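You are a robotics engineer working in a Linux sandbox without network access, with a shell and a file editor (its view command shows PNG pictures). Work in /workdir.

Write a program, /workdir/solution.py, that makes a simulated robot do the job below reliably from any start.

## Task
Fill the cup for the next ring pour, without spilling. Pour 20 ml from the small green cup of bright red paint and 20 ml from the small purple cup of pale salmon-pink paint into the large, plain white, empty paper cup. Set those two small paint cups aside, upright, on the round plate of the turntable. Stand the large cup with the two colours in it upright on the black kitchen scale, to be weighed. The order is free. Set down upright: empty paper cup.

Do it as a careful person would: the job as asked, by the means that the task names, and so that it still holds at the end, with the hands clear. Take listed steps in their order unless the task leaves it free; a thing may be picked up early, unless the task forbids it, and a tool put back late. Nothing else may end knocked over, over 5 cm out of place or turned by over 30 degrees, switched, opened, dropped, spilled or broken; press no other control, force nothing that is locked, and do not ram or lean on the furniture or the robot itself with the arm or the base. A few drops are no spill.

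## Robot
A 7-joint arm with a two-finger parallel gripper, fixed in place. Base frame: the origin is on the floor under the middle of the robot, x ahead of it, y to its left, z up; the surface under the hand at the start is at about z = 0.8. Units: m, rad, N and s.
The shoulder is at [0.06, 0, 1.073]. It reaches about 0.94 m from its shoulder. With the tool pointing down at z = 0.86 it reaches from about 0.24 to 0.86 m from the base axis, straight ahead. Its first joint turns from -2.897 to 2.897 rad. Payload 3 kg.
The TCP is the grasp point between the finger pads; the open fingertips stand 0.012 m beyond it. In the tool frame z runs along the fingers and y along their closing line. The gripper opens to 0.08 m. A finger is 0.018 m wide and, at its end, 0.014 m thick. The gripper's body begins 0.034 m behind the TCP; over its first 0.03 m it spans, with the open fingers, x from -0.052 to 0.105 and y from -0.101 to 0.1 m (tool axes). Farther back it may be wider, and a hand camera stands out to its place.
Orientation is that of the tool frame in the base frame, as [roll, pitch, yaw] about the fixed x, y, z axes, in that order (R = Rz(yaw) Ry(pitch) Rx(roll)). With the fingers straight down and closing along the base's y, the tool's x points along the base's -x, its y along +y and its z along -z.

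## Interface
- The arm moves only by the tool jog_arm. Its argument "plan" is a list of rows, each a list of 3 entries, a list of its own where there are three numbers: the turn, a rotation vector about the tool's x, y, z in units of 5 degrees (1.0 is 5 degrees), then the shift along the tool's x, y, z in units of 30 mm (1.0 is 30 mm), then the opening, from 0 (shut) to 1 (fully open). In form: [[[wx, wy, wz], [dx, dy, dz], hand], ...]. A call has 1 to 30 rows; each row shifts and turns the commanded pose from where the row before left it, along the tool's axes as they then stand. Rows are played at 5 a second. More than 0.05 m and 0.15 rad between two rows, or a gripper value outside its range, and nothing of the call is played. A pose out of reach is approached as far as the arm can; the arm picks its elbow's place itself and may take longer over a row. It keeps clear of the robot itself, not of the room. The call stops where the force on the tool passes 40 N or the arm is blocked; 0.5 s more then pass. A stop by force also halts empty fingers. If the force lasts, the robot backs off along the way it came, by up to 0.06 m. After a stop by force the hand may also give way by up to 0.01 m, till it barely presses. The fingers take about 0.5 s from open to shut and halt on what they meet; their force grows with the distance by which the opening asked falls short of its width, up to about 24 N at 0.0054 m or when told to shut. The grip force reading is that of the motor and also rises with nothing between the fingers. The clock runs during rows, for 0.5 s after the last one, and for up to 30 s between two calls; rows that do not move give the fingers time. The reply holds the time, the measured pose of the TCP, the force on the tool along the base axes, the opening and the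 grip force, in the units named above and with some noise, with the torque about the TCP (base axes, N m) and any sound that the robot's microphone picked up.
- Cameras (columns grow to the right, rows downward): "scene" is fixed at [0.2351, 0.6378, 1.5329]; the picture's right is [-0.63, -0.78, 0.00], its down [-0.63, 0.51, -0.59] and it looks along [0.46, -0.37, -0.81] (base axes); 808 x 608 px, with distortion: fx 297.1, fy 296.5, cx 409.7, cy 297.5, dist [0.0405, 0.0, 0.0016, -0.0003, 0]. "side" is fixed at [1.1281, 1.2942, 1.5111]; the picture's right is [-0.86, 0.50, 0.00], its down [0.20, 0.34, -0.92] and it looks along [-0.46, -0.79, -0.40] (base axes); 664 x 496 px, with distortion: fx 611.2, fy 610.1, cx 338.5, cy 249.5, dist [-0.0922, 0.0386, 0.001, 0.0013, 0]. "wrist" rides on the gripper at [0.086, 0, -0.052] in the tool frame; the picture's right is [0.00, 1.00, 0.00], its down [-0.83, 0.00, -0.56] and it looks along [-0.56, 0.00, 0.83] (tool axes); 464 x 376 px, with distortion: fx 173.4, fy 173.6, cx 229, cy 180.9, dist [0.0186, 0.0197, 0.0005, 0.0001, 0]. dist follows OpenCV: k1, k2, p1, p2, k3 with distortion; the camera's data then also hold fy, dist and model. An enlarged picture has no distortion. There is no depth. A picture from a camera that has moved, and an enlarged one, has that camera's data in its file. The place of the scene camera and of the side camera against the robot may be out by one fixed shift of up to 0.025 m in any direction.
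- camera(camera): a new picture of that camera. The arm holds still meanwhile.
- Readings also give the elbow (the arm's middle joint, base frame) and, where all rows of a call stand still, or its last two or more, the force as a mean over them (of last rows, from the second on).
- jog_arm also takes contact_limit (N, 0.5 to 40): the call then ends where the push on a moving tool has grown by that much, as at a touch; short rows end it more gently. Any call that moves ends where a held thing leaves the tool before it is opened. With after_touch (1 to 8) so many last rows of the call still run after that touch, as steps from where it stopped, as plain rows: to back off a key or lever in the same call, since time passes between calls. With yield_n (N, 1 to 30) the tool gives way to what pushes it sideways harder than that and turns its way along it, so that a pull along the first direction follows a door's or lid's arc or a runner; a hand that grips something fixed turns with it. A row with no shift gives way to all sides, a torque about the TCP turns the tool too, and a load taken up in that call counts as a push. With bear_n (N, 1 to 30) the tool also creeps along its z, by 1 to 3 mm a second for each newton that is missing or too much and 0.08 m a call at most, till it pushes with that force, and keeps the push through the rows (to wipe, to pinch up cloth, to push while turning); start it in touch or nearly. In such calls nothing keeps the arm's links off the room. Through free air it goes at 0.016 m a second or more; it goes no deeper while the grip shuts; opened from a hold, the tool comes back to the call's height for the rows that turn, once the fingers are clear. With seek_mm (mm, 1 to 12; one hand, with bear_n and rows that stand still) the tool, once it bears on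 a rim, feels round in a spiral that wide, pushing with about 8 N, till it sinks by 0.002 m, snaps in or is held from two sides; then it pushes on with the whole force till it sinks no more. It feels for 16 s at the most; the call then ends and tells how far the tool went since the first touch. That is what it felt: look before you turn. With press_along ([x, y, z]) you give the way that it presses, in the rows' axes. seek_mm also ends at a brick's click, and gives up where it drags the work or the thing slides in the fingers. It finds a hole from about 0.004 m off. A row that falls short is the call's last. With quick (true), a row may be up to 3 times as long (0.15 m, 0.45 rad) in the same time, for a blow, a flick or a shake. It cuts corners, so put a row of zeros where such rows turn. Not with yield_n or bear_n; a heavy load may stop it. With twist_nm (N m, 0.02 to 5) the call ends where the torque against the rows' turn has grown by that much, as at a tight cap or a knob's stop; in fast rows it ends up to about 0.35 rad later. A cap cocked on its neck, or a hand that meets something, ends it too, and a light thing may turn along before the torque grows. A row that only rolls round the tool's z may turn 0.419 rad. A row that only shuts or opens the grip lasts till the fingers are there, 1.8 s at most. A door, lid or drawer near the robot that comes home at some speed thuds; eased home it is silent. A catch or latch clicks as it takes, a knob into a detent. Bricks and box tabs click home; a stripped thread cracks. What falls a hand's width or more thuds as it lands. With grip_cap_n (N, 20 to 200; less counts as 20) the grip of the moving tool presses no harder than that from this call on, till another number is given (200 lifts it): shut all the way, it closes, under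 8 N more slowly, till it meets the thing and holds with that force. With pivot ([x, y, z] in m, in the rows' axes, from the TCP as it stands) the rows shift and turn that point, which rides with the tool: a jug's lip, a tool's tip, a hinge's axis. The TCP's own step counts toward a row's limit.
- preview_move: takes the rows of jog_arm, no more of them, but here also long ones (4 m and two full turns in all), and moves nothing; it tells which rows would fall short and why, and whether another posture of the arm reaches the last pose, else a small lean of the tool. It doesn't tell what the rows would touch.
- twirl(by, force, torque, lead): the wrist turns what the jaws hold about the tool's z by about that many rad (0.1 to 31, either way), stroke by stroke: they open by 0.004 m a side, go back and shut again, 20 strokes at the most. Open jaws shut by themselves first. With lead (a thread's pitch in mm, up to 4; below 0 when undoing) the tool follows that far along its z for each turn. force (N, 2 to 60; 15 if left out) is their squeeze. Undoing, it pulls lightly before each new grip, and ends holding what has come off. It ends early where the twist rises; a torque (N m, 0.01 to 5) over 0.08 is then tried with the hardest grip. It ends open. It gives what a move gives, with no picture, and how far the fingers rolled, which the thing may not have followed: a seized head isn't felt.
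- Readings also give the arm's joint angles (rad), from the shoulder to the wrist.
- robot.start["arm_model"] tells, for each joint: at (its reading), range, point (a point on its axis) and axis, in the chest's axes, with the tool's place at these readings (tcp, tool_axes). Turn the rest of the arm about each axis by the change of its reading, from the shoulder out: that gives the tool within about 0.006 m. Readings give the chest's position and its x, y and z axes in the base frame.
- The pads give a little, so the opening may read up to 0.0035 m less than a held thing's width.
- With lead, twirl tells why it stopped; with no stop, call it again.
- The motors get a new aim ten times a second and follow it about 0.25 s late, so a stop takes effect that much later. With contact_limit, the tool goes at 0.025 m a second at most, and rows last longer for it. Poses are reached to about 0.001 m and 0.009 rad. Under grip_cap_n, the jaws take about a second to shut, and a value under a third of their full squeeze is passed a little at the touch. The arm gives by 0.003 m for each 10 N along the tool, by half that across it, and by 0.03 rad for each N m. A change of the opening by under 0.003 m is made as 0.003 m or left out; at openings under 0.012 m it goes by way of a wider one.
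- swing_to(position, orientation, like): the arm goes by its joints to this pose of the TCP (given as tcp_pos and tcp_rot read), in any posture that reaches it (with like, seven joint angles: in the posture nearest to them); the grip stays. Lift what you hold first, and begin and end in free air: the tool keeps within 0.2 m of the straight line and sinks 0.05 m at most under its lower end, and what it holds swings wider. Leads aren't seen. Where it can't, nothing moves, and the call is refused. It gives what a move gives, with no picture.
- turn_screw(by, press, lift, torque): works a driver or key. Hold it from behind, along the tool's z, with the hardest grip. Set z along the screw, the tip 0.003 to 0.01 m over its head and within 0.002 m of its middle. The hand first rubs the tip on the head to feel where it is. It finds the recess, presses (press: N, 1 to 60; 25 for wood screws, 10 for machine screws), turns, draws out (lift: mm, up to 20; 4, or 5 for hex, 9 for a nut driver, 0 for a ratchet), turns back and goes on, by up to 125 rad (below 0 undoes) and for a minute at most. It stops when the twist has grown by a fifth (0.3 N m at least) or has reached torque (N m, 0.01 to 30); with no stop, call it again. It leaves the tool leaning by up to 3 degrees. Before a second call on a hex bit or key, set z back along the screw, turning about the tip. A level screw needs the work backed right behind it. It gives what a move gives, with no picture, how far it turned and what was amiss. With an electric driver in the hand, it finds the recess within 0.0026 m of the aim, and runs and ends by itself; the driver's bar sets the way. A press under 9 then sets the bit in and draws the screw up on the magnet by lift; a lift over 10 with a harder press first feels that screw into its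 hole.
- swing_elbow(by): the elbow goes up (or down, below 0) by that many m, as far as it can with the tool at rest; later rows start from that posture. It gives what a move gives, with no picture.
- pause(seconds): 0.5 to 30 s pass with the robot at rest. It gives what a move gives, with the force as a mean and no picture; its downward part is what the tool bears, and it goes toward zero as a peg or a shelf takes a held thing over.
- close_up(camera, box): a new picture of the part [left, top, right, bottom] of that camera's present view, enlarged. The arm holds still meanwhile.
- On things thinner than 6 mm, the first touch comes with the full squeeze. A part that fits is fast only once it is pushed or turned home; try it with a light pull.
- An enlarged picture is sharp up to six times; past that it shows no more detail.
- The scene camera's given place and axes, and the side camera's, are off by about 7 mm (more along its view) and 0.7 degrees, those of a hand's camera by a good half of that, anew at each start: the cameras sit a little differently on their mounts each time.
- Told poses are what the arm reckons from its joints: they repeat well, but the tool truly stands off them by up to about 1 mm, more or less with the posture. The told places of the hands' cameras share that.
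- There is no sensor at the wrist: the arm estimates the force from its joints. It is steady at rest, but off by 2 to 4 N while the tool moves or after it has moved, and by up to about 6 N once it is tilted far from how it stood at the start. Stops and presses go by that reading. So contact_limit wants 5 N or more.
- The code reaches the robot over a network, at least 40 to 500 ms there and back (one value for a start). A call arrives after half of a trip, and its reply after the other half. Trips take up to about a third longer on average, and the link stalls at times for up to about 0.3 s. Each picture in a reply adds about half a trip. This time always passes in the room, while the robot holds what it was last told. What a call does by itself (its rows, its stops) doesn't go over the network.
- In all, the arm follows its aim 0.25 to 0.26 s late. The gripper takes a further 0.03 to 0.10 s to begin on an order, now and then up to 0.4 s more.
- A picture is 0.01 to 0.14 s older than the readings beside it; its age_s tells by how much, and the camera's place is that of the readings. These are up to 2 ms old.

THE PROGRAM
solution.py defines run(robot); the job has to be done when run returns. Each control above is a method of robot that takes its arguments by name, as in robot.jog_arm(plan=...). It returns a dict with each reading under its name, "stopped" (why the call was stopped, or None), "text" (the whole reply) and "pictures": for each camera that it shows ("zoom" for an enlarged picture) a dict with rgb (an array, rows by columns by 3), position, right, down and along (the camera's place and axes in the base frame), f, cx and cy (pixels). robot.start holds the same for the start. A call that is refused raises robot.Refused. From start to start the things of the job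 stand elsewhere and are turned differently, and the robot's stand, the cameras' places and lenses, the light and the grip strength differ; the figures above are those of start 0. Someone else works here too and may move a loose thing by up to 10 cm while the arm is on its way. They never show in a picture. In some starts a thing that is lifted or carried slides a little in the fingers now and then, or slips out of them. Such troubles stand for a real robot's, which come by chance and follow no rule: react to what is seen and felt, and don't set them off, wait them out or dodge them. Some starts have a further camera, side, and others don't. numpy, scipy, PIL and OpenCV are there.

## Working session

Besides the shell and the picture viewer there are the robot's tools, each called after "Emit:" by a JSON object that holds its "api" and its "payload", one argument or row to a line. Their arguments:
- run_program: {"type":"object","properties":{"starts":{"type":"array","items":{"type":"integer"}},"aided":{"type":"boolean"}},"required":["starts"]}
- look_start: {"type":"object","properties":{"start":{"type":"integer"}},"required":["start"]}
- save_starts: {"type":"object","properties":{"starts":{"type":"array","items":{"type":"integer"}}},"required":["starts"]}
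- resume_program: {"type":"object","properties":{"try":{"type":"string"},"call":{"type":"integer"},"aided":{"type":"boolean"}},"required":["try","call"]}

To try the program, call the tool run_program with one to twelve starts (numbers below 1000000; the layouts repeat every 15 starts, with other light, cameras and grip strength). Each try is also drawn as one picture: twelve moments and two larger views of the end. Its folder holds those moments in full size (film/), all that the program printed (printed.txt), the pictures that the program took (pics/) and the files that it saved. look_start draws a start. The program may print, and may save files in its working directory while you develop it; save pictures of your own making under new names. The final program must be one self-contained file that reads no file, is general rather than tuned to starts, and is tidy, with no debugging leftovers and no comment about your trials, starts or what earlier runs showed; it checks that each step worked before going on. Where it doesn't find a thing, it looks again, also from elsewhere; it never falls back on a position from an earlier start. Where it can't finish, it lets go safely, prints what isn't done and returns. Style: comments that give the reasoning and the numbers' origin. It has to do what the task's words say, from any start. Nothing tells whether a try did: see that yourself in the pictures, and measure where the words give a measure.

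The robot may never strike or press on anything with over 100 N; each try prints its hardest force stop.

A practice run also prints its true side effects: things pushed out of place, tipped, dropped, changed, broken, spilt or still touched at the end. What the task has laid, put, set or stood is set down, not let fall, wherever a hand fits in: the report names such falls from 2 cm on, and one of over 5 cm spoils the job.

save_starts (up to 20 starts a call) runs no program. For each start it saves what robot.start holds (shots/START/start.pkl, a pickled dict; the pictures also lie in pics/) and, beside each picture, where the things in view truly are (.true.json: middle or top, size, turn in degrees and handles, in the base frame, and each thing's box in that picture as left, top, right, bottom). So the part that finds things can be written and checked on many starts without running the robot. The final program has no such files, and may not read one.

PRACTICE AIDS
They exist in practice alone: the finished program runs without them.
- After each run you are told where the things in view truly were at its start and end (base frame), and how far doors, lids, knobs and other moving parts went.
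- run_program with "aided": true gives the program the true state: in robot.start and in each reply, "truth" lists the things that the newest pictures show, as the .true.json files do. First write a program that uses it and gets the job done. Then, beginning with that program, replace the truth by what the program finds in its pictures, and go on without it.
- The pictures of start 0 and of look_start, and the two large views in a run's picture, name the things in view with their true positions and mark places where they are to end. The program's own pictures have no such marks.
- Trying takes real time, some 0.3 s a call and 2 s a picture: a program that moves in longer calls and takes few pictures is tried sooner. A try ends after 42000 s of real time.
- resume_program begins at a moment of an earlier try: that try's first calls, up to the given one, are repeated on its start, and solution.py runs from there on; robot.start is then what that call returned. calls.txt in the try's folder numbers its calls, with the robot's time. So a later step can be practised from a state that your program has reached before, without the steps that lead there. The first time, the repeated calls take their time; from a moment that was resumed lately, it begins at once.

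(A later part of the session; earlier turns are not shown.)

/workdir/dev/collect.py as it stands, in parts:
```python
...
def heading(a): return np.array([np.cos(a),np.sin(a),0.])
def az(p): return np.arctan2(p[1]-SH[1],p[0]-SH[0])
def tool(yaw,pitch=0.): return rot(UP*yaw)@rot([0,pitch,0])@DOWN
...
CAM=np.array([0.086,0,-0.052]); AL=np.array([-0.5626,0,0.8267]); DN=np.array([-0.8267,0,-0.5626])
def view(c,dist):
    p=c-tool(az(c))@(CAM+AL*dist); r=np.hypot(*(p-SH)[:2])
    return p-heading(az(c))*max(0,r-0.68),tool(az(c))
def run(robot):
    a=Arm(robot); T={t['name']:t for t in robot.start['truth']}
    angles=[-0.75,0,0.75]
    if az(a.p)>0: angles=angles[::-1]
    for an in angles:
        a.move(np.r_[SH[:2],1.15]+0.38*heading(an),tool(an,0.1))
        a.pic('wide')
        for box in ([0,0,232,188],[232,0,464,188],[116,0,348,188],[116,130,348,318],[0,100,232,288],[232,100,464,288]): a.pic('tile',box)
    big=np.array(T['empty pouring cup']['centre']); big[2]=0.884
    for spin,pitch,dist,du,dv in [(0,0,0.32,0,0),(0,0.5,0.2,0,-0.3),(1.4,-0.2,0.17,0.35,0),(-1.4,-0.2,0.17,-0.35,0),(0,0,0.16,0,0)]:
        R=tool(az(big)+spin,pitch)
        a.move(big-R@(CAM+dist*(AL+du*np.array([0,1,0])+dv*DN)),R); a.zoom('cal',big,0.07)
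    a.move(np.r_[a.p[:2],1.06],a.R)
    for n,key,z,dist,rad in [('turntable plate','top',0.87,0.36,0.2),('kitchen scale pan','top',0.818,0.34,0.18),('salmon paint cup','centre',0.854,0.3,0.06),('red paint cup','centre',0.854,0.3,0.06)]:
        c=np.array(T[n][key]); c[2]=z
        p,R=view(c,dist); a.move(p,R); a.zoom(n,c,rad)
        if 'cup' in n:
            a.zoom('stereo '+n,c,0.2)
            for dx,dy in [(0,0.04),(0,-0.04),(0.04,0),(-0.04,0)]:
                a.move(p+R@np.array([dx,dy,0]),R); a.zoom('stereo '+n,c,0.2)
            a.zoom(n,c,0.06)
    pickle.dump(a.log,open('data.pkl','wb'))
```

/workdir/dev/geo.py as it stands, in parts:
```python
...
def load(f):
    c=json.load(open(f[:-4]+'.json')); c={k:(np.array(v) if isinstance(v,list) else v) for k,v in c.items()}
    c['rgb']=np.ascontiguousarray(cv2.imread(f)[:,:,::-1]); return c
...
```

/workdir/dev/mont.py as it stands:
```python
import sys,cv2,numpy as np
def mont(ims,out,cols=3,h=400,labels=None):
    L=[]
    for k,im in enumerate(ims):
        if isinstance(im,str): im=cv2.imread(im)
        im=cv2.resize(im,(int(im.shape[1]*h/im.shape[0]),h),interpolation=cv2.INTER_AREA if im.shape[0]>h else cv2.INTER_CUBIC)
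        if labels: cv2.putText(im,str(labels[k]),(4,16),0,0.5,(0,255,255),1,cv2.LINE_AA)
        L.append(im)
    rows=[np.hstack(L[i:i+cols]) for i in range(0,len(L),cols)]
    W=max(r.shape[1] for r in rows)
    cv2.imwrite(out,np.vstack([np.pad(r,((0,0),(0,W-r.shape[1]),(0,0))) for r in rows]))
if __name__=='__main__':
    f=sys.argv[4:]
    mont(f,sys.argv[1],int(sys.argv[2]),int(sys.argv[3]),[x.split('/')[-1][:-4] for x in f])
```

Emit:
{"api": "run_program", "payload": {
  "starts": [0,6],
  "aided": true
}}

```text
start 0: the program ran to its end; ended at 56 s after 63 calls; force stops 0; side effects: none; picture: runs/008_start0/film.png
truly, at the start (base frame, m): red paint cup middle [0.911, 0.15, 0.827], turned -90.0 degrees; empty pouring cup middle [0.595, 0.201, 0.842], turned 87.0 degrees; turntable plate top [0.45, 0.53, 0.87], turned -90.0 degrees; salmon paint cup middle [0.603, 0.068, 0.827], turned -59.0 degrees; kitchen scale pan top [0.468, -0.1, 0.818], turned -90.0 degrees; kitchen scale middle [0.45, -0.1, 0.809], turned -90.0 degrees; kitchen scale tare button middle [0.364, -0.155, 0.819], slid to -0.0 (shut 0.0, open 0.002); navy paint cup middle [0.732, 0.063, 0.827], turned -90.0 degrees
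truly, at the end (base frame, m): red paint cup middle [0.911, 0.15, 0.827], turned -90.0 degrees; empty pouring cup middle [0.595, 0.201, 0.842], turned 87.0 degrees; turntable plate top [0.45, 0.53, 0.87], turned -90.0 degrees; salmon paint cup middle [0.603, 0.068, 0.827], turned -59.0 degrees; kitchen scale pan top [0.468, -0.1, 0.818], turned -90.0 degrees; magenta paint cup middle [0.824, 0.144, 0.827], turned -90.0 degrees; rose paint cup middle [0.811, 0.076, 0.827], turned -90.0 degrees; navy paint cup middle [0.732, 0.063, 0.827], turned -90.0 degrees; torch gas knob middle [1.053, 0.108, 0.956], turned to 0.0 degrees (shut 0.0, open 120.0); gold paint cup middle [0.967, 0.126, 0.827], turned -90.0 degrees; torch ignition button middle [1.077, 0.117, 0.933], slid to -0.0 (shut 0.0, open 0.005); butane torch middle [1.032, 0.1, 0.875], turned -160.0 degrees; second leg lock middle [1.043, 0.013, 0.875], turned to -0.0 degrees (shut 0.0, open 70.0); second tripod leg middle [1.068, -0.009, 0.905], slid to -0.0 (shut 0.0, open 0.18); small empty cup middle [0.72, 0.41, 0.827], turned -90.0 degrees; wet painting middle [0.868, -0.179, 0.826], turned -96.0 degrees
truly, parts that move: kitchen scale tare button slides from 0 (shut) to 2 (open) mm: -0 at the start, -0 to -0 on the way, -0 at the end; turntable turns from 0 (shut) to 360 (open) degrees: -0 at the start, -0 to -0 on the way, -0 at the end; torch gas knob turns from 0 (shut) to 120 (open) degrees: 0 at the start, 0 to 0 on the way, 0 at the end; torch ignition button slides from 0 (shut) to 5 (open) mm: -0 at the start, -0 to -0 on the way, -0 at the end; second leg lock turns from 0 (shut) to 70 (open) degrees: -0 at the start, -0 to -0 on the way, -0 at the end; second tripod leg slides from 0 (shut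) to 180 (open) mm: -0 at the start, -0 to -0 on the way, -0 at the end

start 6: the program ran to its end; ended at 70 s after 63 calls; force stops 0; side effects: none; picture: runs/008_start6/film.png
truly, at the start (base frame, m): red paint cup middle [0.613, -0.261, 0.827], turned -141.0 degrees; empty pouring cup middle [0.325, -0.049, 0.842], turned 1.0 degrees; turntable plate top [0.693, 0.198, 0.87], turned -135.0 degrees; salmon paint cup middle [0.429, -0.356, 0.827], turned -130.0 degrees; kitchen scale pan top [0.26, -0.26, 0.818], turned -135.0 degrees; turntable middle [0.693, 0.198, 0.866], turned to -0.0 degrees (shut 0.0, open 360.0)
truly, at the end (base frame, m): red paint cup middle [0.613, -0.261, 0.827], turned -141.0 degrees; empty pouring cup middle [0.325, -0.049, 0.842], turned 1.0 degrees; turntable plate top [0.693, 0.198, 0.87], turned -135.0 degrees; salmon paint cup middle [0.429, -0.356, 0.827], turned -130.0 degrees; kitchen scale pan top [0.26, -0.26, 0.818], turned -135.0 degrees; navy paint cup middle [0.562, -0.332, 0.827], turned -135.0 degrees; magenta paint cup middle [0.684, -0.339, 0.827], turned -135.0 degrees; rose paint cup middle [0.628, -0.379, 0.827], turned -135.0 degrees; small empty cup middle [0.799, -0.078, 0.827], turned -135.0 degrees; gold paint cup middle [0.773, -0.453, 0.827], turned -135.0 degrees; torch gas knob middle [0.821, -0.527, 0.956], turned to 0.0 degrees (shut 0.0, open 120.0); kitchen scale middle [0.247, -0.247, 0.809], turned -135.0 degrees; butane torch middle [0.801, -0.517, 0.875], turned 155.0 degrees; torch ignition button middle [0.844, -0.538, 0.933], slid to -0.0 (shut 0.0, open 0.005); second leg lock middle [0.747, -0.587, 0.875], turned to -0.0 degrees (shut 0.0, open 70.0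); wet painting middle [0.487, -0.599, 0.826], turned -141.0 degrees
truly, parts that move: turntable turns from 0 (shut) to 360 (open) degrees: -0 at the start, -0 to -0 on the way, -0 at the end; kitchen scale tare button slides from 0 (shut) to 2 (open) mm: -0 at the start, -0 to -0 on the way, -0 at the end; airbrush trigger slides from 0 (shut) to 4 (open) mm: -0 at the start, -0 to -0 on the way, -0 at the end; torch gas knob turns from 0 (shut) to 120 (open) degrees: 0 at the start, 0 to 0 on the way, 0 at the end; second leg lock turns from 0 (shut) to 70 (open) degrees: -0 at the start, -0 to -0 on the way, -0 at the end; torch ignition button slides from 0 (shut) to 5 (open) mm: -0 at the start, -0 to -0 on the way, -0 at the end
```

```bash
cd /workdir; ls runs runs/008* | tr '\n' ' '; du -sh runs/*; df -h . | tail -1
```

```text
runs: 002_start0 003_start0 004_start0 005_start0 006_start0 007_start0 008_start0 008_start6  runs/008_start0: calls.txt data.pkl film film.png pics printed.txt solution.py  runs/008_start6: calls.txt data.pkl film film.png pics printed.txt solution.py 11M	runs/002_start0
9.5M	runs/003_start0
16M	runs/004_start0
16M	runs/005_start0
11M	runs/006_start0
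19M	runs/007_start0
26M	runs/008_start0
23M	runs/008_start6
/dev/vda        252G  1.6G   80G   2% /
```

```bash
cd /workdir; cat >> dev/geo.py <<'EOF'
import pickle
def data(run):
    L=pickle.load(open(run+'/data.pkl','rb'))
    for c in L: c['rgb']=cv2.imdecode(c.pop('png'),1)
    return L
EOF
python3 - <<'EOF'
import sys; sys.path.insert(0,'dev')
from geo import *
from mont import mont
L=data('runs/008_start0')
idx=[0,7,14,21,22,23,24,25,26,27,28,35,36,37]
mont([L[i]['rgb'][...,::-1] for i in idx],'v/a.png',5,250,[L[i]['tag'] for i in idx])
EOF
cat runs/008*/printed.txt
```

```text
(no output)
```

View /workdir/v/a.png

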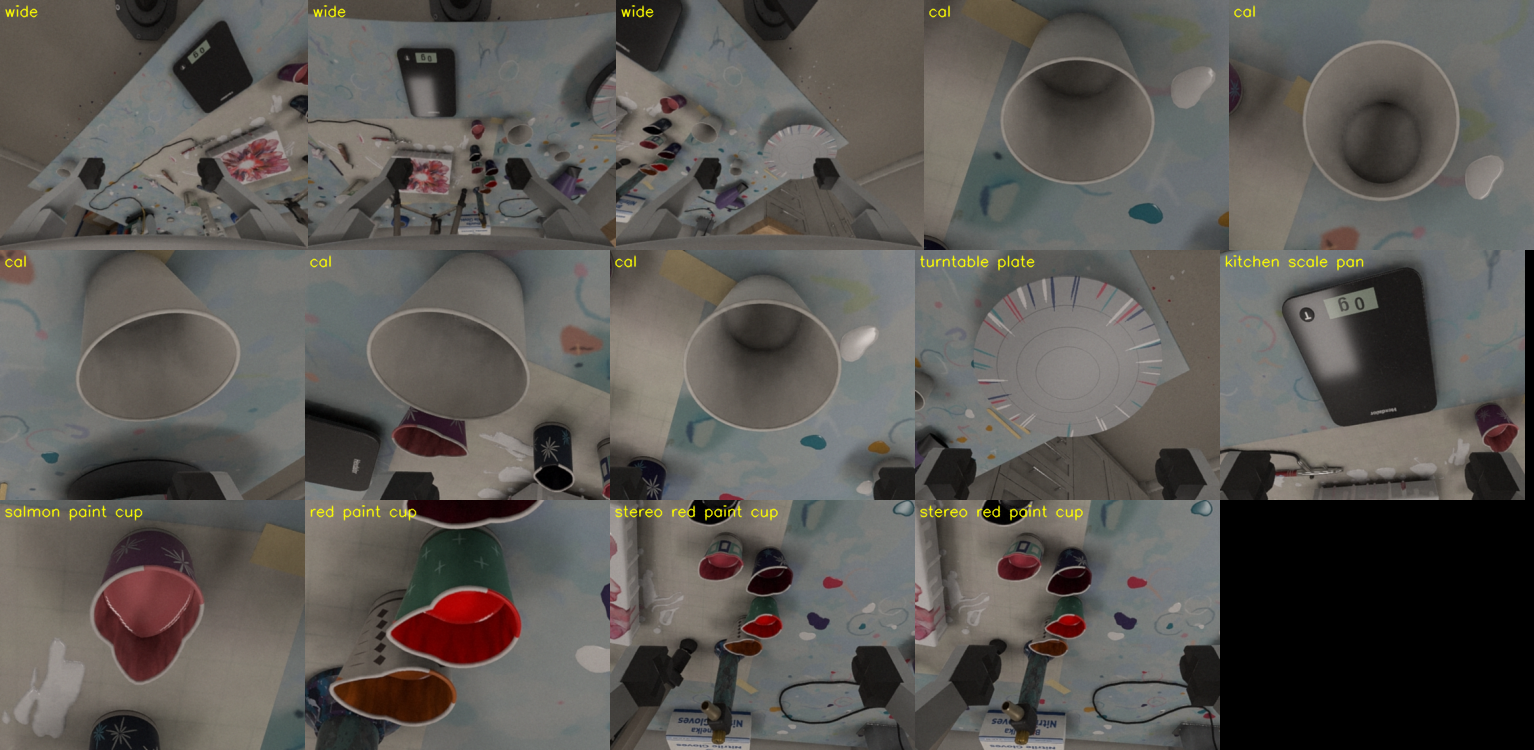

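```bash
cd /workdir; python3 - <<'EOF'
s=open('dev/collect.py').read()
s=s.replace("angles=[-0.75,0,0.75]","angles=[-0.87,-0.29,0.29,0.87]")
s=s.replace("+0.38*heading(an),tool(an,0.1))","+0.40*heading(an),tool(an,0.15))")
s=s.replace("([0,0,232,188],[232,0,464,188],[116,0,348,188],[116,130,348,318],[0,100,232,288],[232,100,464,288])","([116,0,348,188],[116,130,348,318])")
s=s.replace('''    p=c-tool(az(c))@(CAM+AL*dist); r=np.hypot(*(p-SH)[:2])
    return p-heading(az(c))*max(0,r-0.68),tool(az(c))''','''    r=np.hypot(*(c-SH)[:2]); back=max(0.45*dist,r-0.6); eye=c-heading(az(c))*back+UP*dist
    R=tool(az(c),0.6-np.arctan2(back,dist)-0.12)
    return eye-R@CAM,R''')
s=s.replace("0.87,0.36,0.2)","0.87,0.32,0.2)").replace("0.818,0.34,0.18","0.818,0.32,0.18")
open('dev/collect.py','w').write(s)
EOF
cp dev/collect.py solution.py; rm -r runs/008*
```

```text
(no output)
```

Emit:
{"api": "run_program", "payload": {
  "starts": [0,1,2,3,4,5,6,7,8,9,10,11],
  "aided": true
}}

```text
start 0: the program ran to its end; ended at 53 s after 55 calls; force stops 0; side effects: none; picture: runs/009_start0/film.png
truly, at the start (base frame, m): red paint cup middle [0.911, 0.15, 0.827], turned -90.0 degrees; empty pouring cup middle [0.595, 0.201, 0.842], turned 87.0 degrees; turntable plate top [0.45, 0.53, 0.87], turned -90.0 degrees; salmon paint cup middle [0.603, 0.068, 0.827], turned -59.0 degrees; kitchen scale pan top [0.468, -0.1, 0.818], turned -90.0 degrees; kitchen scale middle [0.45, -0.1, 0.809], turned -90.0 degrees; kitchen scale tare button middle [0.364, -0.155, 0.819], slid to -0.0 (shut 0.0, open 0.002); navy paint cup middle [0.732, 0.063, 0.827], turned -90.0 degrees
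truly, at the end (base frame, m): red paint cup middle [0.911, 0.15, 0.827], turned -90.0 degrees; empty pouring cup middle [0.595, 0.201, 0.842], turned 87.0 degrees; turntable plate top [0.45, 0.53, 0.87], turned -90.0 degrees; salmon paint cup middle [0.603, 0.068, 0.827], turned -59.0 degrees; kitchen scale pan top [0.468, -0.1, 0.818], turned -90.0 degrees; magenta paint cup middle [0.824, 0.144, 0.827], turned -90.0 degrees; rose paint cup middle [0.811, 0.076, 0.827], turned -90.0 degrees; navy paint cup middle [0.732, 0.063, 0.827], turned -90.0 degrees; torch gas knob middle [1.053, 0.108, 0.956], turned to 0.0 degrees (shut 0.0, open 120.0); torch ignition button middle [1.077, 0.117, 0.933], slid to -0.0 (shut 0.0, open 0.005); gold paint cup middle [0.967, 0.126, 0.827], turned -90.0 degrees; butane torch middle [1.032, 0.1, 0.875], turned -160.0 degrees; second leg lock middle [1.043, 0.013, 0.875], turned to -0.0 degrees (shut 0.0, open 70.0); second tripod leg middle [1.068, -0.009, 0.905], slid to -0.0 (shut 0.0, open 0.18); small empty cup middle [0.72, 0.41, 0.827], turned -90.0 degrees; wet painting middle [0.868, -0.179, 0.826], turned -96.0 degrees
truly, parts that move: kitchen scale tare button slides from 0 (shut) to 2 (open) mm: -0 at the start, -0 to -0 on the way, -0 at the end; turntable turns from 0 (shut) to 360 (open) degrees: -0 at the start, -0 to -0 on the way, -0 at the end; torch gas knob turns from 0 (shut) to 120 (open) degrees: 0 at the start, 0 to 0 on the way, 0 at the end; torch ignition button slides from 0 (shut) to 5 (open) mm: -0 at the start, -0 to -0 on the way, -0 at the end; airbrush trigger slides from 0 (shut) to 4 (open) mm: -0 at the start, -0 to -0 on the way, -0 at the end; second leg lock turns from 0 (shut) to 70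 (open) degrees: -0 at the start, -0 to -0 on the way, -0 at the end; second tripod leg slides from 0 (shut) to 180 (open) mm: -0 at the start, -0 to -0 on the way, -0 at the end

start 1: the program ran to its end; ended at 54 s after 55 calls; force stops 0; side effects: none; picture: runs/009_start1/film.png
truly, at the start (base frame, m): red paint cup middle [0.812, 0.25, 0.827], turned -90.0 degrees; empty pouring cup middle [0.476, 0.355, 0.842], turned -65.0 degrees; turntable plate top [0.35, 0.63, 0.87], turned -90.0 degrees; salmon paint cup middle [0.556, 0.177, 0.827], turned 157.0 degrees; kitchen scale pan top [0.368, 0.0, 0.818], turned -90.0 degrees; kitchen scale middle [0.35, 0.0, 0.809], turned -90.0 degrees; kitchen scale tare button middle [0.264, -0.055, 0.819], slid to -0.0 (shut 0.0, open 0.002); navy paint cup middle [0.632, 0.163, 0.827], turned -90.0 degrees; rose paint cup middle [0.711, 0.176, 0.827], turned -90.0 degrees
truly, at the end (base frame, m): red paint cup middle [0.812, 0.25, 0.827], turned -90.0 degrees; empty pouring cup middle [0.476, 0.355, 0.842], turned -65.0 degrees; turntable plate top [0.35, 0.63, 0.87], turned -90.0 degrees; salmon paint cup middle [0.556, 0.177, 0.827], turned 157.0 degrees; kitchen scale pan top [0.368, 0.0, 0.818], turned -90.0 degrees; torch gas knob middle [0.953, 0.208, 0.956], turned to 0.0 degrees (shut 0.0, open 120.0); torch ignition button middle [0.977, 0.217, 0.933], slid to -0.0 (shut 0.0, open 0.005); magenta paint cup middle [0.724, 0.244, 0.827], turned -90.0 degrees; rose paint cup middle [0.711, 0.176, 0.827], turned -90.0 degrees; gold paint cup middle [0.867, 0.226, 0.827], turned -90.0 degrees; butane torch middle [0.932, 0.2, 0.875], turned -160.0 degrees; navy paint cup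 middle [0.632, 0.163, 0.827], turned -90.0 degrees; second leg lock middle [0.943, 0.113, 0.875], turned to -0.0 degrees (shut 0.0, open 70.0); second tripod leg middle [0.968, 0.09, 0.905], slid to -0.0 (shut 0.0, open 0.18); wet painting middle [0.768, -0.079, 0.826], turned -96.0 degrees; camera tripod middle [1.104, -0.067, 1.111], turned -90.0 degrees
truly, parts that move: kitchen scale tare button slides from 0 (shut) to 2 (open) mm: -0 at the start, -0 to -0 on the way, -0 at the end; turntable turns from 0 (shut) to 360 (open) degrees: -0 at the start, -0 to -0 on the way, -0 at the end; airbrush trigger slides from 0 (shut) to 4 (open) mm: -0 at the start, -0 to -0 on the way, -0 at the end; torch gas knob turns from 0 (shut) to 120 (open) degrees: 0 at the start, 0 to 0 on the way, 0 at the end; torch ignition button slides from 0 (shut) to 5 (open) mm: -0 at the start, -0 to -0 on the way, -0 at the end; second leg lock turns from 0 (shut) to 70 (open) degrees: -0 at the start, -0 to -0 on the way, -0 at the end; second tripod leg slides from 0 (shut) to 180 (open) mm: -0 at the start, -0 to -0 on the way, -0 at the end

start 2: the program ran to its end; ended at 54 s after 55 calls; force stops 0; side effects: none; picture: runs/009_start2/film.png
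truly, at the start (base frame, m): red paint cup middle [0.844, 0.209, 0.827], turned -7.0 degrees; empty pouring cup middle [0.461, 0.149, 0.842], turned 162.0 degrees; turntable plate top [0.4, 0.63, 0.87], turned -90.0 degrees; salmon paint cup middle [0.591, 0.173, 0.827], turned -140.0 degrees; kitchen scale pan top [0.418, 0.0, 0.818], turned -90.0 degrees; kitchen scale middle [0.4, 0.0, 0.809], turned -90.0 degrees; navy paint cup middle [0.682, 0.163, 0.827], turned -90.0 degrees; kitchen scale tare button middle [0.314, -0.055, 0.819], slid to -0.0 (shut 0.0, open 0.002); rose paint cup middle [0.761, 0.176, 0.827], turned -90.0 degrees; magenta paint cup middle [0.774, 0.244, 0.827], turned -90.0 degrees
truly, at the end (base frame, m): red paint cup middle [0.844, 0.209, 0.827], turned -7.0 degrees; empty pouring cup middle [0.461, 0.149, 0.842], turned 162.0 degrees; turntable plate top [0.4, 0.63, 0.87], turned -90.0 degrees; salmon paint cup middle [0.591, 0.173, 0.827], turned -140.0 degrees; kitchen scale pan top [0.418, 0.0, 0.818], turned -90.0 degrees; torch gas knob middle [1.003, 0.208, 0.956], turned to 0.0 degrees (shut 0.0, open 120.0); rose paint cup middle [0.761, 0.176, 0.827], turned -90.0 degrees; magenta paint cup middle [0.774, 0.244, 0.827], turned -90.0 degrees; navy paint cup middle [0.682, 0.163, 0.827], turned -90.0 degrees; gold paint cup middle [0.917, 0.226, 0.827], turned -90.0 degrees; butane torch middle [0.982, 0.2, 0.875], turned -160.0 degrees; second leg lock middle [0.993, 0.113, 0.875], turned to -0.0 degrees (shut 0.0, open 70.0); second tripod leg middle [1.018, 0.09, 0.905], slid to -0.0 (shut 0.0, open 0.18); wet painting middle [0.818, -0.079, 0.826], turned -96.0 degrees; camera tripod middle [1.154, -0.067, 1.111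], turned -90.0 degrees; camcorder middle [1.031, -0.045, 1.385], turned to 0.1 degrees (shut 0.0, open -70.0)
truly, parts that move: kitchen scale tare button slides from 0 (shut) to 2 (open) mm: -0 at the start, -0 to -0 on the way, -0 at the end; turntable turns from 0 (shut) to 360 (open) degrees: -0 at the start, -0 to -0 on the way, -0 at the end; airbrush trigger slides from 0 (shut) to 4 (open) mm: -0 at the start, -0 to -0 on the way, -0 at the end; torch gas knob turns from 0 (shut) to 120 (open) degrees: 0 at the start, 0 to 0 on the way, 0 at the end; second leg lock turns from 0 (shut) to 70 (open) degrees: -0 at the start, -0 to -0 on the way, -0 at the end; second tripod leg slides from 0 (shut) to 180 (open) mm: -0 at the start, -0 to -0 on the way, -0 at the end; camcorder turns from 0 (shut) to -70 (open) degrees: 0.1 at the start, 0.1 to 0.1 on the way, 0.1 at the end

start 3: the program ran to its end; ended at 59 s after 55 calls; force stops 0; side effects: none; picture: runs/009_start3/film.png
truly, at the start (base frame, m): red paint cup middle [0.861, 0.2, 0.827], turned -90.0 degrees; empty pouring cup middle [0.421, 0.206, 0.842], turned 160.0 degrees; turntable plate top [0.4, 0.58, 0.87], turned -90.0 degrees; salmon paint cup middle [0.606, 0.032, 0.827], turned -90.0 degrees; kitchen scale pan top [0.418, -0.05, 0.818], turned -90.0 degrees; turntable middle [0.4, 0.58, 0.866], turned to -0.0 degrees (shut 0.0, open 360.0); turntable base middle [0.4, 0.58, 0.826], turned -90.0 degrees
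truly, at the end (base frame, m): red paint cup middle [0.861, 0.2, 0.827], turned -90.0 degrees; empty pouring cup middle [0.421, 0.206, 0.842], turned 160.0 degrees; turntable plate top [0.4, 0.58, 0.87], turned -90.0 degrees; salmon paint cup middle [0.606, 0.032, 0.827], turned -90.0 degrees; kitchen scale pan top [0.418, -0.05, 0.818], turned -90.0 degrees; torch gas knob middle [1.003, 0.158, 0.956], turned to 0.0 degrees (shut 0.0, open 120.0); magenta paint cup middle [0.774, 0.194, 0.827], turned -90.0 degrees; rose paint cup middle [0.761, 0.126, 0.827], turned -90.0 degrees; torch ignition button middle [1.027, 0.167, 0.933], slid to -0.0 (shut 0.0, open 0.005); navy paint cup middle [0.682, 0.113, 0.827], turned -90.0 degrees; gold paint cup middle [0.917, 0.176, 0.827], turned -90.0 degrees; butane torch middle [0.982, 0.15, 0.875], turned -160.0 degrees; second leg lock middle [0.993, 0.063, 0.875], turned to -0.0 degrees (shut 0.0, open 70.0); second tripod leg middle [1.018, 0.041, 0.905], slid to -0.0 (shut 0.0, open 0.18); small empty cup middle [0.67, 0.46, 0.827], turned -90.0 degrees; wet painting middle [0.818, -0.129, 0.826], turned -96.0 degrees
truly, parts that move: turntable turns from 0 (shut) to 360 (open) degrees: -0 at the start, -0 to -0 on the way, -0 at the end; kitchen scale tare button slides from 0 (shut) to 2 (open) mm: -0 at the start, -0 to -0 on the way, -0 at the end; airbrush trigger slides from 0 (shut) to 4 (open) mm: -0 at the start, -0 to -0 on the way, -0 at the end; torch gas knob turns from 0 (shut) to 120 (open) degrees: 0 at the start, 0 to 0 on the way, 0 at the end; torch ignition button slides from 0 (shut) to 5 (open) mm: -0 at the start, -0 to -0 on the way, -0 at the end; second leg lock turns from 0 (shut) to 70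 (open) degrees: -0 at the start, -0 to -0 on the way, -0 at the end; second tripod leg slides from 0 (shut) to 180 (open) mm: -0 at the start, -0 to -0 on the way, -0 at the end

start 4: the program ran to its end; ended at 65 s after 55 calls; force stops 0; side effects: none; picture: runs/009_start4/film.png
truly, at the start (base frame, m): red paint cup middle [0.893, 0.159, 0.827], turned -112.0 degrees; empty pouring cup middle [0.341, 0.28, 0.842], turned -73.0 degrees; turntable plate top [0.45, 0.63, 0.87], turned -90.0 degrees; salmon paint cup middle [0.656, 0.232, 0.827], turned -93.0 degrees; kitchen scale pan top [0.468, 0.0, 0.818], turned -90.0 degrees; turntable middle [0.45, 0.63, 0.866], turned to -0.0 degrees (shut 0.0, open 360.0)
truly, at the end (base frame, m): red paint cup middle [0.893, 0.159, 0.827], turned -112.0 degrees; empty pouring cup middle [0.341, 0.28, 0.842], turned -73.0 degrees; turntable plate top [0.45, 0.63, 0.87], turned -90.0 degrees; salmon paint cup middle [0.656, 0.232, 0.827], turned -93.0 degrees; kitchen scale pan top [0.468, 0.0, 0.818], turned -90.0 degrees; rose paint cup middle [0.811, 0.176, 0.827], turned -90.0 degrees; navy paint cup middle [0.732, 0.163, 0.827], turned -90.0 degrees; magenta paint cup middle [0.824, 0.244, 0.827], turned -90.0 degrees; torch gas knob middle [1.053, 0.208, 0.956], turned to 0.0 degrees (shut 0.0, open 120.0); torch ignition button middle [1.077, 0.217, 0.933], slid to -0.0 (shut 0.0, open 0.005); second leg lock middle [1.043, 0.113, 0.875], turned to -0.0 degrees (shut 0.0, open 70.0); second tripod leg middle [1.068, 0.09, 0.905], slid to -0.0 (shut 0.0, open 0.18); gold paint cup middle [0.967, 0.226, 0.827], turned -90.0 degrees; wet painting middle [0.868, -0.079, 0.826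], turned -96.0 degrees; butane torch middle [1.032, 0.2, 0.875], turned -160.0 degrees; camera tripod middle [1.204, -0.067, 1.111], turned -90.0 degrees
truly, parts that move: turntable turns from 0 (shut) to 360 (open) degrees: -0 at the start, -0 to -0 on the way, -0 at the end; kitchen scale tare button slides from 0 (shut) to 2 (open) mm: -0 at the start, -0 to -0 on the way, -0 at the end; airbrush trigger slides from 0 (shut) to 4 (open) mm: -0 at the start, -0 to -0 on the way, -0 at the end; torch gas knob turns from 0 (shut) to 120 (open) degrees: 0 at the start, 0 to 0 on the way, 0 at the end; second leg lock turns from 0 (shut) to 70 (open) degrees: -0 at the start, -0 to -0 on the way, -0 at the end; second tripod leg slides from 0 (shut) to 180 (open) mm: -0 at the start, -0 to -0 on the way, -0 at the end; torch ignition button slides from 0 (shut) to 5 (open) mm: -0 at the start, -0 to -0 on the way, -0 at the end

start 5: the program ran to its end; ended at 82 s after 55 calls; force stops 0; side effects: none; picture: runs/009_start5/film.png
truly, at the start (base frame, m): red paint cup middle [0.846, 0.129, 0.827], turned -11.0 degrees; empty pouring cup middle [0.466, 0.198, 0.842], turned -151.0 degrees; turntable plate top [0.4, 0.53, 0.87], turned -90.0 degrees; salmon paint cup middle [0.635, -0.086, 0.827], turned -172.0 degrees; kitchen scale pan top [0.418, -0.1, 0.818], turned -90.0 degrees; navy paint cup middle [0.682, 0.063, 0.827], turned -90.0 degrees; kitchen scale middle [0.4, -0.1, 0.809], turned -90.0 degrees
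truly, at the end (base frame, m): red paint cup middle [0.846, 0.129, 0.827], turned -11.0 degrees; empty pouring cup middle [0.466, 0.198, 0.842], turned -151.0 degrees; turntable plate top [0.4, 0.53, 0.87], turned -90.0 degrees; salmon paint cup middle [0.635, -0.086, 0.827], turned -172.0 degrees; kitchen scale pan top [0.418, -0.1, 0.818], turned -90.0 degrees; torch gas knob middle [1.003, 0.108, 0.956], turned to 0.0 degrees (shut 0.0, open 120.0); magenta paint cup middle [0.774, 0.144, 0.827], turned -90.0 degrees; rose paint cup middle [0.761, 0.076, 0.827], turned -90.0 degrees; torch ignition button middle [1.027, 0.117, 0.933], slid to -0.0 (shut 0.0, open 0.005); navy paint cup middle [0.682, 0.063, 0.827], turned -90.0 degrees; gold paint cup middle [0.917, 0.126, 0.827], turned -90.0 degrees; butane torch middle [0.982, 0.1, 0.875], turned -160.0 degrees; second leg lock middle [0.993, 0.013, 0.875], turned to -0.0 degrees (shut 0.0, open 70.0); second tripod leg middle [1.018, -0.01, 0.905], slid to -0.0 (shut 0.0, open 0.18); wet painting middle [0.818, -0.179, 0.826], turned -96.0 degrees; camera tripod middle [1.154, -0.167, 1.111], turned -90.0 degrees
truly, parts that move: turntable turns from 0 (shut) to 360 (open) degrees: -0 at the start, -0 to -0 on the way, -0 at the end; kitchen scale tare button slides from 0 (shut) to 2 (open) mm: -0 at the start, -0 to -0 on the way, -0 at the end; airbrush trigger slides from 0 (shut) to 4 (open) mm: -0 at the start, -0 to -0 on the way, -0 at the end; second leg lock turns from 0 (shut) to 70 (open) degrees: -0 at the start, -0 to -0 on the way, -0 at the end; second tripod leg slides from 0 (shut) to 180 (open) mm: -0 at the start, -0 to -0 on the way, -0 at the end; torch gas knob turns from 0 (shut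) to 120 (open) degrees: 0 at the start, 0 to 0 on the way, 0 at the end; torch ignition button slides from 0 (shut) to 5 (open) mm: -0 at the start, -0 to -0 on the way, -0 at the end

start 6: the program ran to its end; ended at 68 s after 55 calls; force stops 0; side effects: none; picture: runs/009_start6/film.png
truly, at the start (base frame, m): red paint cup middle [0.613, -0.261, 0.827], turned -141.0 degrees; empty pouring cup middle [0.325, -0.049, 0.842], turned 1.0 degrees; turntable plate top [0.693, 0.198, 0.87], turned -135.0 degrees; salmon paint cup middle [0.429, -0.356, 0.827], turned -130.0 degrees; kitchen scale pan top [0.26, -0.26, 0.818], turned -135.0 degrees; turntable middle [0.693, 0.198, 0.866], turned to -0.0 degrees (shut 0.0, open 360.0)
truly, at the end (base frame, m): red paint cup middle [0.613, -0.261, 0.827], turned -141.0 degrees; empty pouring cup middle [0.325, -0.049, 0.842], turned 1.0 degrees; turntable plate top [0.693, 0.198, 0.87], turned -135.0 degrees; salmon paint cup middle [0.429, -0.356, 0.827], turned -130.0 degrees; kitchen scale pan top [0.26, -0.26, 0.818], turned -135.0 degrees; navy paint cup middle [0.562, -0.332, 0.827], turned -135.0 degrees; magenta paint cup middle [0.684, -0.339, 0.827], turned -135.0 degrees; rose paint cup middle [0.628, -0.379, 0.827], turned -135.0 degrees; torch gas knob middle [0.821, -0.527, 0.956], turned to 0.0 degrees (shut 0.0, open 120.0); gold paint cup middle [0.773, -0.453, 0.827], turned -135.0 degrees; small empty cup middle [0.799, -0.078, 0.827], turned -135.0 degrees; torch ignition button middle [0.844, -0.538, 0.933], slid to -0.0 (shut 0.0, open 0.005); butane torch middle [0.801, -0.517, 0.875], turned 155.0 degrees; second leg lock middle [0.747, -0.587, 0.875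], turned to -0.0 degrees (shut 0.0, open 70.0); second tripod leg middle [0.749, -0.621, 0.905], slid to -0.0 (shut 0.0, open 0.18); wet painting middle [0.487, -0.599, 0.826], turned -141.0 degrees
truly, parts that move: turntable turns from 0 (shut) to 360 (open) degrees: -0 at the start, -0 to -0 on the way, -0 at the end; kitchen scale tare button slides from 0 (shut) to 2 (open) mm: -0 at the start, -0 to -0 on the way, -0 at the end; airbrush trigger slides from 0 (shut) to 4 (open) mm: -0 at the start, -0 to -0 on the way, -0 at the end; torch gas knob turns from 0 (shut) to 120 (open) degrees: 0 at the start, 0 to 0 on the way, 0 at the end; torch ignition button slides from 0 (shut) to 5 (open) mm: -0 at the start, -0 to -0 on the way, -0 at the end; second leg lock turns from 0 (shut) to 70 (open) degrees: -0 at the start, -0 to -0 on the way, -0 at the end; second tripod leg slides from 0 (shut) to 180 (open) mm: -0 at the start, -0 to -0 on the way, -0 at the end

start 7: the program ran to its end; ended at 63 s after 55 calls; force stops 0; side effects: none; picture: runs/009_start7/film.png
truly, at the start (base frame, m): red paint cup middle [0.864, 0.082, 0.827], turned 178.0 degrees; empty pouring cup middle [0.29, 0.204, 0.842], turned -72.0 degrees; turntable plate top [0.4, 0.58, 0.87], turned -90.0 degrees; salmon paint cup middle [0.57, 0.101, 0.827], turned -62.0 degrees; kitchen scale pan top [0.418, -0.05, 0.818], turned -90.0 degrees; turntable middle [0.4, 0.58, 0.866], turned to -0.0 degrees (shut 0.0, open 360.0); turntable base middle [0.4, 0.58, 0.826], turned -90.0 degrees
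truly, at the end (base frame, m): red paint cup middle [0.864, 0.082, 0.827], turned 178.0 degrees; empty pouring cup middle [0.29, 0.204, 0.842], turned -72.0 degrees; turntable plate top [0.4, 0.58, 0.87], turned -90.0 degrees; salmon paint cup middle [0.57, 0.101, 0.827], turned -62.0 degrees; kitchen scale pan top [0.418, -0.05, 0.818], turned -90.0 degrees; torch gas knob middle [1.003, 0.158, 0.956], turned to 0.0 degrees (shut 0.0, open 120.0); rose paint cup middle [0.761, 0.126, 0.827], turned -90.0 degrees; navy paint cup middle [0.682, 0.113, 0.827], turned -90.0 degrees; second tripod leg middle [1.018, 0.04, 0.905], slid to -0.0 (shut 0.0, open 0.18); magenta paint cup middle [0.774, 0.194, 0.827], turned -90.0 degrees; second leg lock middle [0.993, 0.063, 0.875], turned to -0.0 degrees (shut 0.0, open 70.0); butane torch middle [0.982, 0.15, 0.875], turned -160.0 degrees; gold paint cup middle [0.917, 0.176, 0.827], turned -90.0 degrees; wet painting middle [0.818, -0.129, 0.826], turned -96.0 degrees; camera tripod middle [1.154, -0.117, 1.111], turned -90.0 degrees; camcorder middle [1.031, -0.095, 1.385], turned to 0.1 degrees (shut 0.0, open -70.0)
truly, parts that move: turntable turns from 0 (shut) to 360 (open) degrees: -0 at the start, -0 to -0 on the way, -0 at the end; kitchen scale tare button slides from 0 (shut) to 2 (open) mm: -0 at the start, -0 to -0 on the way, -0 at the end; airbrush trigger slides from 0 (shut) to 4 (open) mm: -0 at the start, -0 to -0 on the way, -0 at the end; torch gas knob turns from 0 (shut) to 120 (open) degrees: 0 at the start, 0 to 0 on the way, 0 at the end; second leg lock turns from 0 (shut) to 70 (open) degrees: -0 at the start, -0 to -0 on the way, -0 at the end; second tripod leg slides from 0 (shut) to 180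 (open) mm: -0 at the start, -0 to -0 on the way, -0 at the end; camcorder turns from 0 (shut) to -70 (open) degrees: 0.1 at the start, 0.1 to 0.1 on the way, 0.1 at the end

start 8: the program ran to its end; ended at 54 s after 55 calls; force stops 0; side effects: none; picture: runs/009_start8/film.png
truly, at the start (base frame, m): red paint cup middle [0.846, 0.121, 0.827], turned -173.0 degrees; empty pouring cup middle [0.574, 0.31, 0.842], turned 153.0 degrees; turntable plate top [0.4, 0.58, 0.87], turned -90.0 degrees; salmon paint cup middle [0.784, 0.052, 0.827], turned 91.0 degrees; kitchen scale pan top [0.418, -0.05, 0.818], turned -90.0 degrees; turntable middle [0.4, 0.58, 0.866], turned to -0.0 degrees (shut 0.0, open 360.0); turntable base middle [0.4, 0.58, 0.826], turned -90.0 degrees
truly, at the end (base frame, m): red paint cup middle [0.846, 0.121, 0.827], turned -173.0 degrees; empty pouring cup middle [0.574, 0.31, 0.842], turned 153.0 degrees; turntable plate top [0.4, 0.58, 0.87], turned -90.0 degrees; salmon paint cup middle [0.784, 0.052, 0.827], turned 91.0 degrees; kitchen scale pan top [0.418, -0.05, 0.818], turned -90.0 degrees; torch gas knob middle [1.003, 0.158, 0.956], turned to 0.0 degrees (shut 0.0, open 120.0); rose paint cup middle [0.761, 0.126, 0.827], turned -90.0 degrees; magenta paint cup middle [0.774, 0.194, 0.827], turned -90.0 degrees; navy paint cup middle [0.682, 0.113, 0.827], turned -90.0 degrees; torch ignition button middle [1.027, 0.167, 0.933], slid to -0.0 (shut 0.0, open 0.005); second leg lock middle [0.993, 0.063, 0.875], turned to -0.0 degrees (shut 0.0, open 70.0); second tripod leg middle [1.018, 0.04, 0.905], slid to -0.0 (shut 0.0, open 0.18); gold paint cup middle [0.917, 0.176, 0.827], turned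 -90.0 degrees; butane torch middle [0.982, 0.15, 0.875], turned -160.0 degrees; wet painting middle [0.818, -0.129, 0.826], turned -96.0 degrees; camera tripod middle [1.154, -0.117, 1.111], turned -90.0 degrees
truly, parts that move: turntable turns from 0 (shut) to 360 (open) degrees: -0 at the start, -0 to -0 on the way, -0 at the end; kitchen scale tare button slides from 0 (shut) to 2 (open) mm: -0 at the start, -0 to -0 on the way, -0 at the end; airbrush trigger slides from 0 (shut) to 4 (open) mm: -0 at the start, -0 to -0 on the way, -0 at the end; torch gas knob turns from 0 (shut) to 120 (open) degrees: 0 at the start, 0 to 0 on the way, 0 at the end; second leg lock turns from 0 (shut) to 70 (open) degrees: -0 at the start, -0 to -0 on the way, -0 at the end; second tripod leg slides from 0 (shut) to 180 (open) mm: -0 at the start, -0 to -0 on the way, -0 at the end; torch ignition button slides from 0 (shut) to 5 (open) mm: -0 at the start, -0 to -0 on the way, -0 at the end
short 0.007424265263685338 [0.65173448 0.35688267 1.00202278] [0.661, 1.1, -0.4, 0.499, 0.318, 2.058, -0.086]

start 9: the program ran to its end; ended at 54 s after 55 calls; force stops 0; side effects: none; picture: runs/009_start9/film.png
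truly, at the start (base frame, m): red paint cup middle [0.791, 0.15, 0.827], turned 154.0 degrees; empty pouring cup middle [0.261, 0.345, 0.842], turned 16.0 degrees; turntable plate top [0.35, 0.63, 0.87], turned -90.0 degrees; salmon paint cup middle [0.541, 0.041, 0.827], turned -159.0 degrees; kitchen scale pan top [0.368, 0.0, 0.818], turned -90.0 degrees; turntable middle [0.35, 0.63, 0.866], turned to -0.0 degrees (shut 0.0, open 360.0); turntable base middle [0.35, 0.63, 0.826], turned -90.0 degrees
truly, at the end (base frame, m): red paint cup middle [0.791, 0.15, 0.827], turned 154.0 degrees; empty pouring cup middle [0.261, 0.345, 0.842], turned 16.0 degrees; turntable plate top [0.35, 0.63, 0.87], turned -90.0 degrees; salmon paint cup middle [0.541, 0.041, 0.827], turned -159.0 degrees; kitchen scale pan top [0.368, 0.0, 0.818], turned -90.0 degrees; torch gas knob middle [0.953, 0.208, 0.956], turned to 0.0 degrees (shut 0.0, open 120.0); torch ignition button middle [0.977, 0.217, 0.933], slid to -0.0 (shut 0.0, open 0.005); rose paint cup middle [0.711, 0.176, 0.827], turned -90.0 degrees; second tripod leg middle [0.968, 0.09, 0.905], slid to -0.0 (shut 0.0, open 0.18); second leg lock middle [0.943, 0.113, 0.875], turned to -0.0 degrees (shut 0.0, open 70.0); magenta paint cup middle [0.724, 0.244, 0.827], turned -90.0 degrees; butane torch middle [0.932, 0.2, 0.875], turned -160.0 degrees; gold paint cup middle [0.867, 0.226, 0.827], turned -90.0 degrees; navy paint cup middle [0.632, 0.163, 0.827], turned -90.0 degrees; wet painting middle [0.768, -0.079, 0.826], turned -96.0 degrees; camera tripod middle [1.104, -0.067, 1.111], turned -90.0 degrees
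truly, parts that move: turntable turns from 0 (shut) to 360 (open) degrees: -0 at the start, -0 to -0 on the way, -0 at the end; kitchen scale tare button slides from 0 (shut) to 2 (open) mm: -0 at the start, -0 to -0 on the way, -0 at the end; airbrush trigger slides from 0 (shut) to 4 (open) mm: -0 at the start, -0 to -0 on the way, -0 at the end; torch gas knob turns from 0 (shut) to 120 (open) degrees: 0 at the start, 0 to 0 on the way, 0 at the end; torch ignition button slides from 0 (shut) to 5 (open) mm: -0 at the start, -0 to -0 on the way, -0 at the end; second leg lock turns from 0 (shut) to 70 (open) degrees: -0 at the start, -0 to -0 on the way, -0 at the end; second tripod leg slides from 0 (shut) to 180 (open) mm: -0 at the start, -0 to -0 on the way, -0 at the end

start 10: the program ran to its end; ended at 52 s after 55 calls; force stops 0; side effects: none; picture: runs/009_start10/film.png
truly, at the start (base frame, m): red paint cup middle [0.81, 0.068, 0.827], turned -108.0 degrees; empty pouring cup middle [0.631, 0.309, 0.842], turned 107.0 degrees; turntable plate top [0.35, 0.58, 0.87], turned -90.0 degrees; salmon paint cup middle [0.549, 0.137, 0.827], turned -156.0 degrees; kitchen scale pan top [0.368, -0.05, 0.818], turned -90.0 degrees; turntable middle [0.35, 0.58, 0.866], turned to -0.0 degrees (shut 0.0, open 360.0)
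truly, at the end (base frame, m): red paint cup middle [0.81, 0.068, 0.827], turned -108.0 degrees; empty pouring cup middle [0.631, 0.309, 0.842], turned 107.0 degrees; turntable plate top [0.35, 0.58, 0.87], turned -90.0 degrees; salmon paint cup middle [0.549, 0.137, 0.827], turned -156.0 degrees; kitchen scale pan top [0.368, -0.05, 0.818], turned -90.0 degrees; torch gas knob middle [0.953, 0.158, 0.956], turned to 0.0 degrees (shut 0.0, open 120.0); second tripod leg middle [0.968, 0.041, 0.905], slid to -0.0 (shut 0.0, open 0.18); torch ignition button middle [0.977, 0.167, 0.933], slid to -0.0 (shut 0.0, open 0.005); second leg lock middle [0.943, 0.063, 0.875], turned to -0.0 degrees (shut 0.0, open 70.0); rose paint cup middle [0.711, 0.126, 0.827], turned -90.0 degrees; butane torch middle [0.932, 0.15, 0.875], turned -160.0 degrees; magenta paint cup middle [0.724, 0.194, 0.827], turned -90.0 degrees; gold paint cup middle [0.867, 0.176, 0.827], turned -90.0 degrees; navy paint cup middle [0.632, 0.113, 0.827], turned -90.0 degrees; camera tripod middle [1.104, -0.116, 1.111], turned -90.0 degrees; wet painting middle [0.768, -0.129, 0.826], turned -96.0 degrees
truly, parts that move: turntable turns from 0 (shut) to 360 (open) degrees: -0 at the start, -0 to -0 on the way, -0 at the end; kitchen scale tare button slides from 0 (shut) to 2 (open) mm: -0 at the start, -0 to -0 on the way, -0 at the end; airbrush trigger slides from 0 (shut) to 4 (open) mm: -0 at the start, -0 to -0 on the way, -0 at the end; torch gas knob turns from 0 (shut) to 120 (open) degrees: 0 at the start, 0 to 0 on the way, 0 at the end; torch ignition button slides from 0 (shut) to 5 (open) mm: -0 at the start, -0 to -0 on the way, -0 at the end; second leg lock turns from 0 (shut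) to 70 (open) degrees: -0 at the start, -0 to -0 on the way, -0 at the end; second tripod leg slides from 0 (shut) to 180 (open) mm: -0 at the start, -0 to -0 on the way, -0 at the end
short 0.044693408882730615 [0.71083739 0.35220447 1.00202278] [0.667, 1.112, -0.632, 0.475, 0.517, 2.021, -0.117]

start 11: the program ran to its end; ended at 56 s after 55 calls; force stops 0; side effects: none; picture: runs/009_start11/film.png
truly, at the start (base frame, m): red paint cup middle [0.811, 0.15, 0.827], turned -90.0 degrees; empty pouring cup middle [0.245, 0.301, 0.842], turned -80.0 degrees; turntable plate top [0.35, 0.53, 0.87], turned -90.0 degrees; salmon paint cup middle [0.524, 0.026, 0.827], turned 175.0 degrees; kitchen scale pan top [0.368, -0.1, 0.818], turned -90.0 degrees; navy paint cup middle [0.632, 0.063, 0.827], turned -90.0 degrees; magenta paint cup middle [0.724, 0.144, 0.827], turned -90.0 degrees; small empty cup middle [0.62, 0.41, 0.827], turned -90.0 degrees; rose paint cup middle [0.711, 0.076, 0.827], turned -90.0 degrees
truly, at the end (base frame, m): red paint cup middle [0.811, 0.15, 0.827], turned -90.0 degrees; empty pouring cup middle [0.245, 0.301, 0.842], turned -80.0 degrees; turntable plate top [0.35, 0.53, 0.87], turned -90.0 degrees; salmon paint cup middle [0.524, 0.026, 0.827], turned 175.0 degrees; kitchen scale pan top [0.368, -0.1, 0.818], turned -90.0 degrees; torch gas knob middle [0.953, 0.108, 0.956], turned to 0.0 degrees (shut 0.0, open 120.0); torch ignition button middle [0.977, 0.117, 0.933], slid to -0.0 (shut 0.0, open 0.005); magenta paint cup middle [0.724, 0.144, 0.827], turned -90.0 degrees; rose paint cup middle [0.711, 0.076, 0.827], turned -90.0 degrees; butane torch middle [0.932, 0.1, 0.875],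 turned -160.0 degrees; gold paint cup middle [0.867, 0.126, 0.827], turned -90.0 degrees; second leg lock middle [0.943, 0.013, 0.875], turned to -0.0 degrees (shut 0.0, open 70.0); second tripod leg middle [0.968, -0.009, 0.905], slid to -0.0 (shut 0.0, open 0.18); navy paint cup middle [0.632, 0.063, 0.827], turned -90.0 degrees; camera tripod middle [1.104, -0.166, 1.111], turned -90.0 degrees; small empty cup middle [0.62, 0.41, 0.827], turned -90.0 degrees
truly, parts that move: turntable turns from 0 (shut) to 360 (open) degrees: -0 at the start, -0 to -0 on the way, -0 at the end; kitchen scale tare button slides from 0 (shut) to 2 (open) mm: -0 at the start, -0 to -0 on the way, -0 at the end; airbrush trigger slides from 0 (shut) to 4 (open) mm: -0 at the start, -0 to -0 on the way, -0 at the end; torch gas knob turns from 0 (shut) to 120 (open) degrees: 0 at the start, 0 to 0 on the way, 0 at the end; torch ignition button slides from 0 (shut) to 5 (open) mm: -0 at the start, -0 to -0 on the way, -0 at the end; second leg lock turns from 0 (shut) to 70 (open) degrees: -0 at the start, -0 to -0 on the way, -0 at the end; second tripod leg slides from 0 (shut) to 180 (open) mm: -0 at the start, -0 to -0 on the way, -0 at the end
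```

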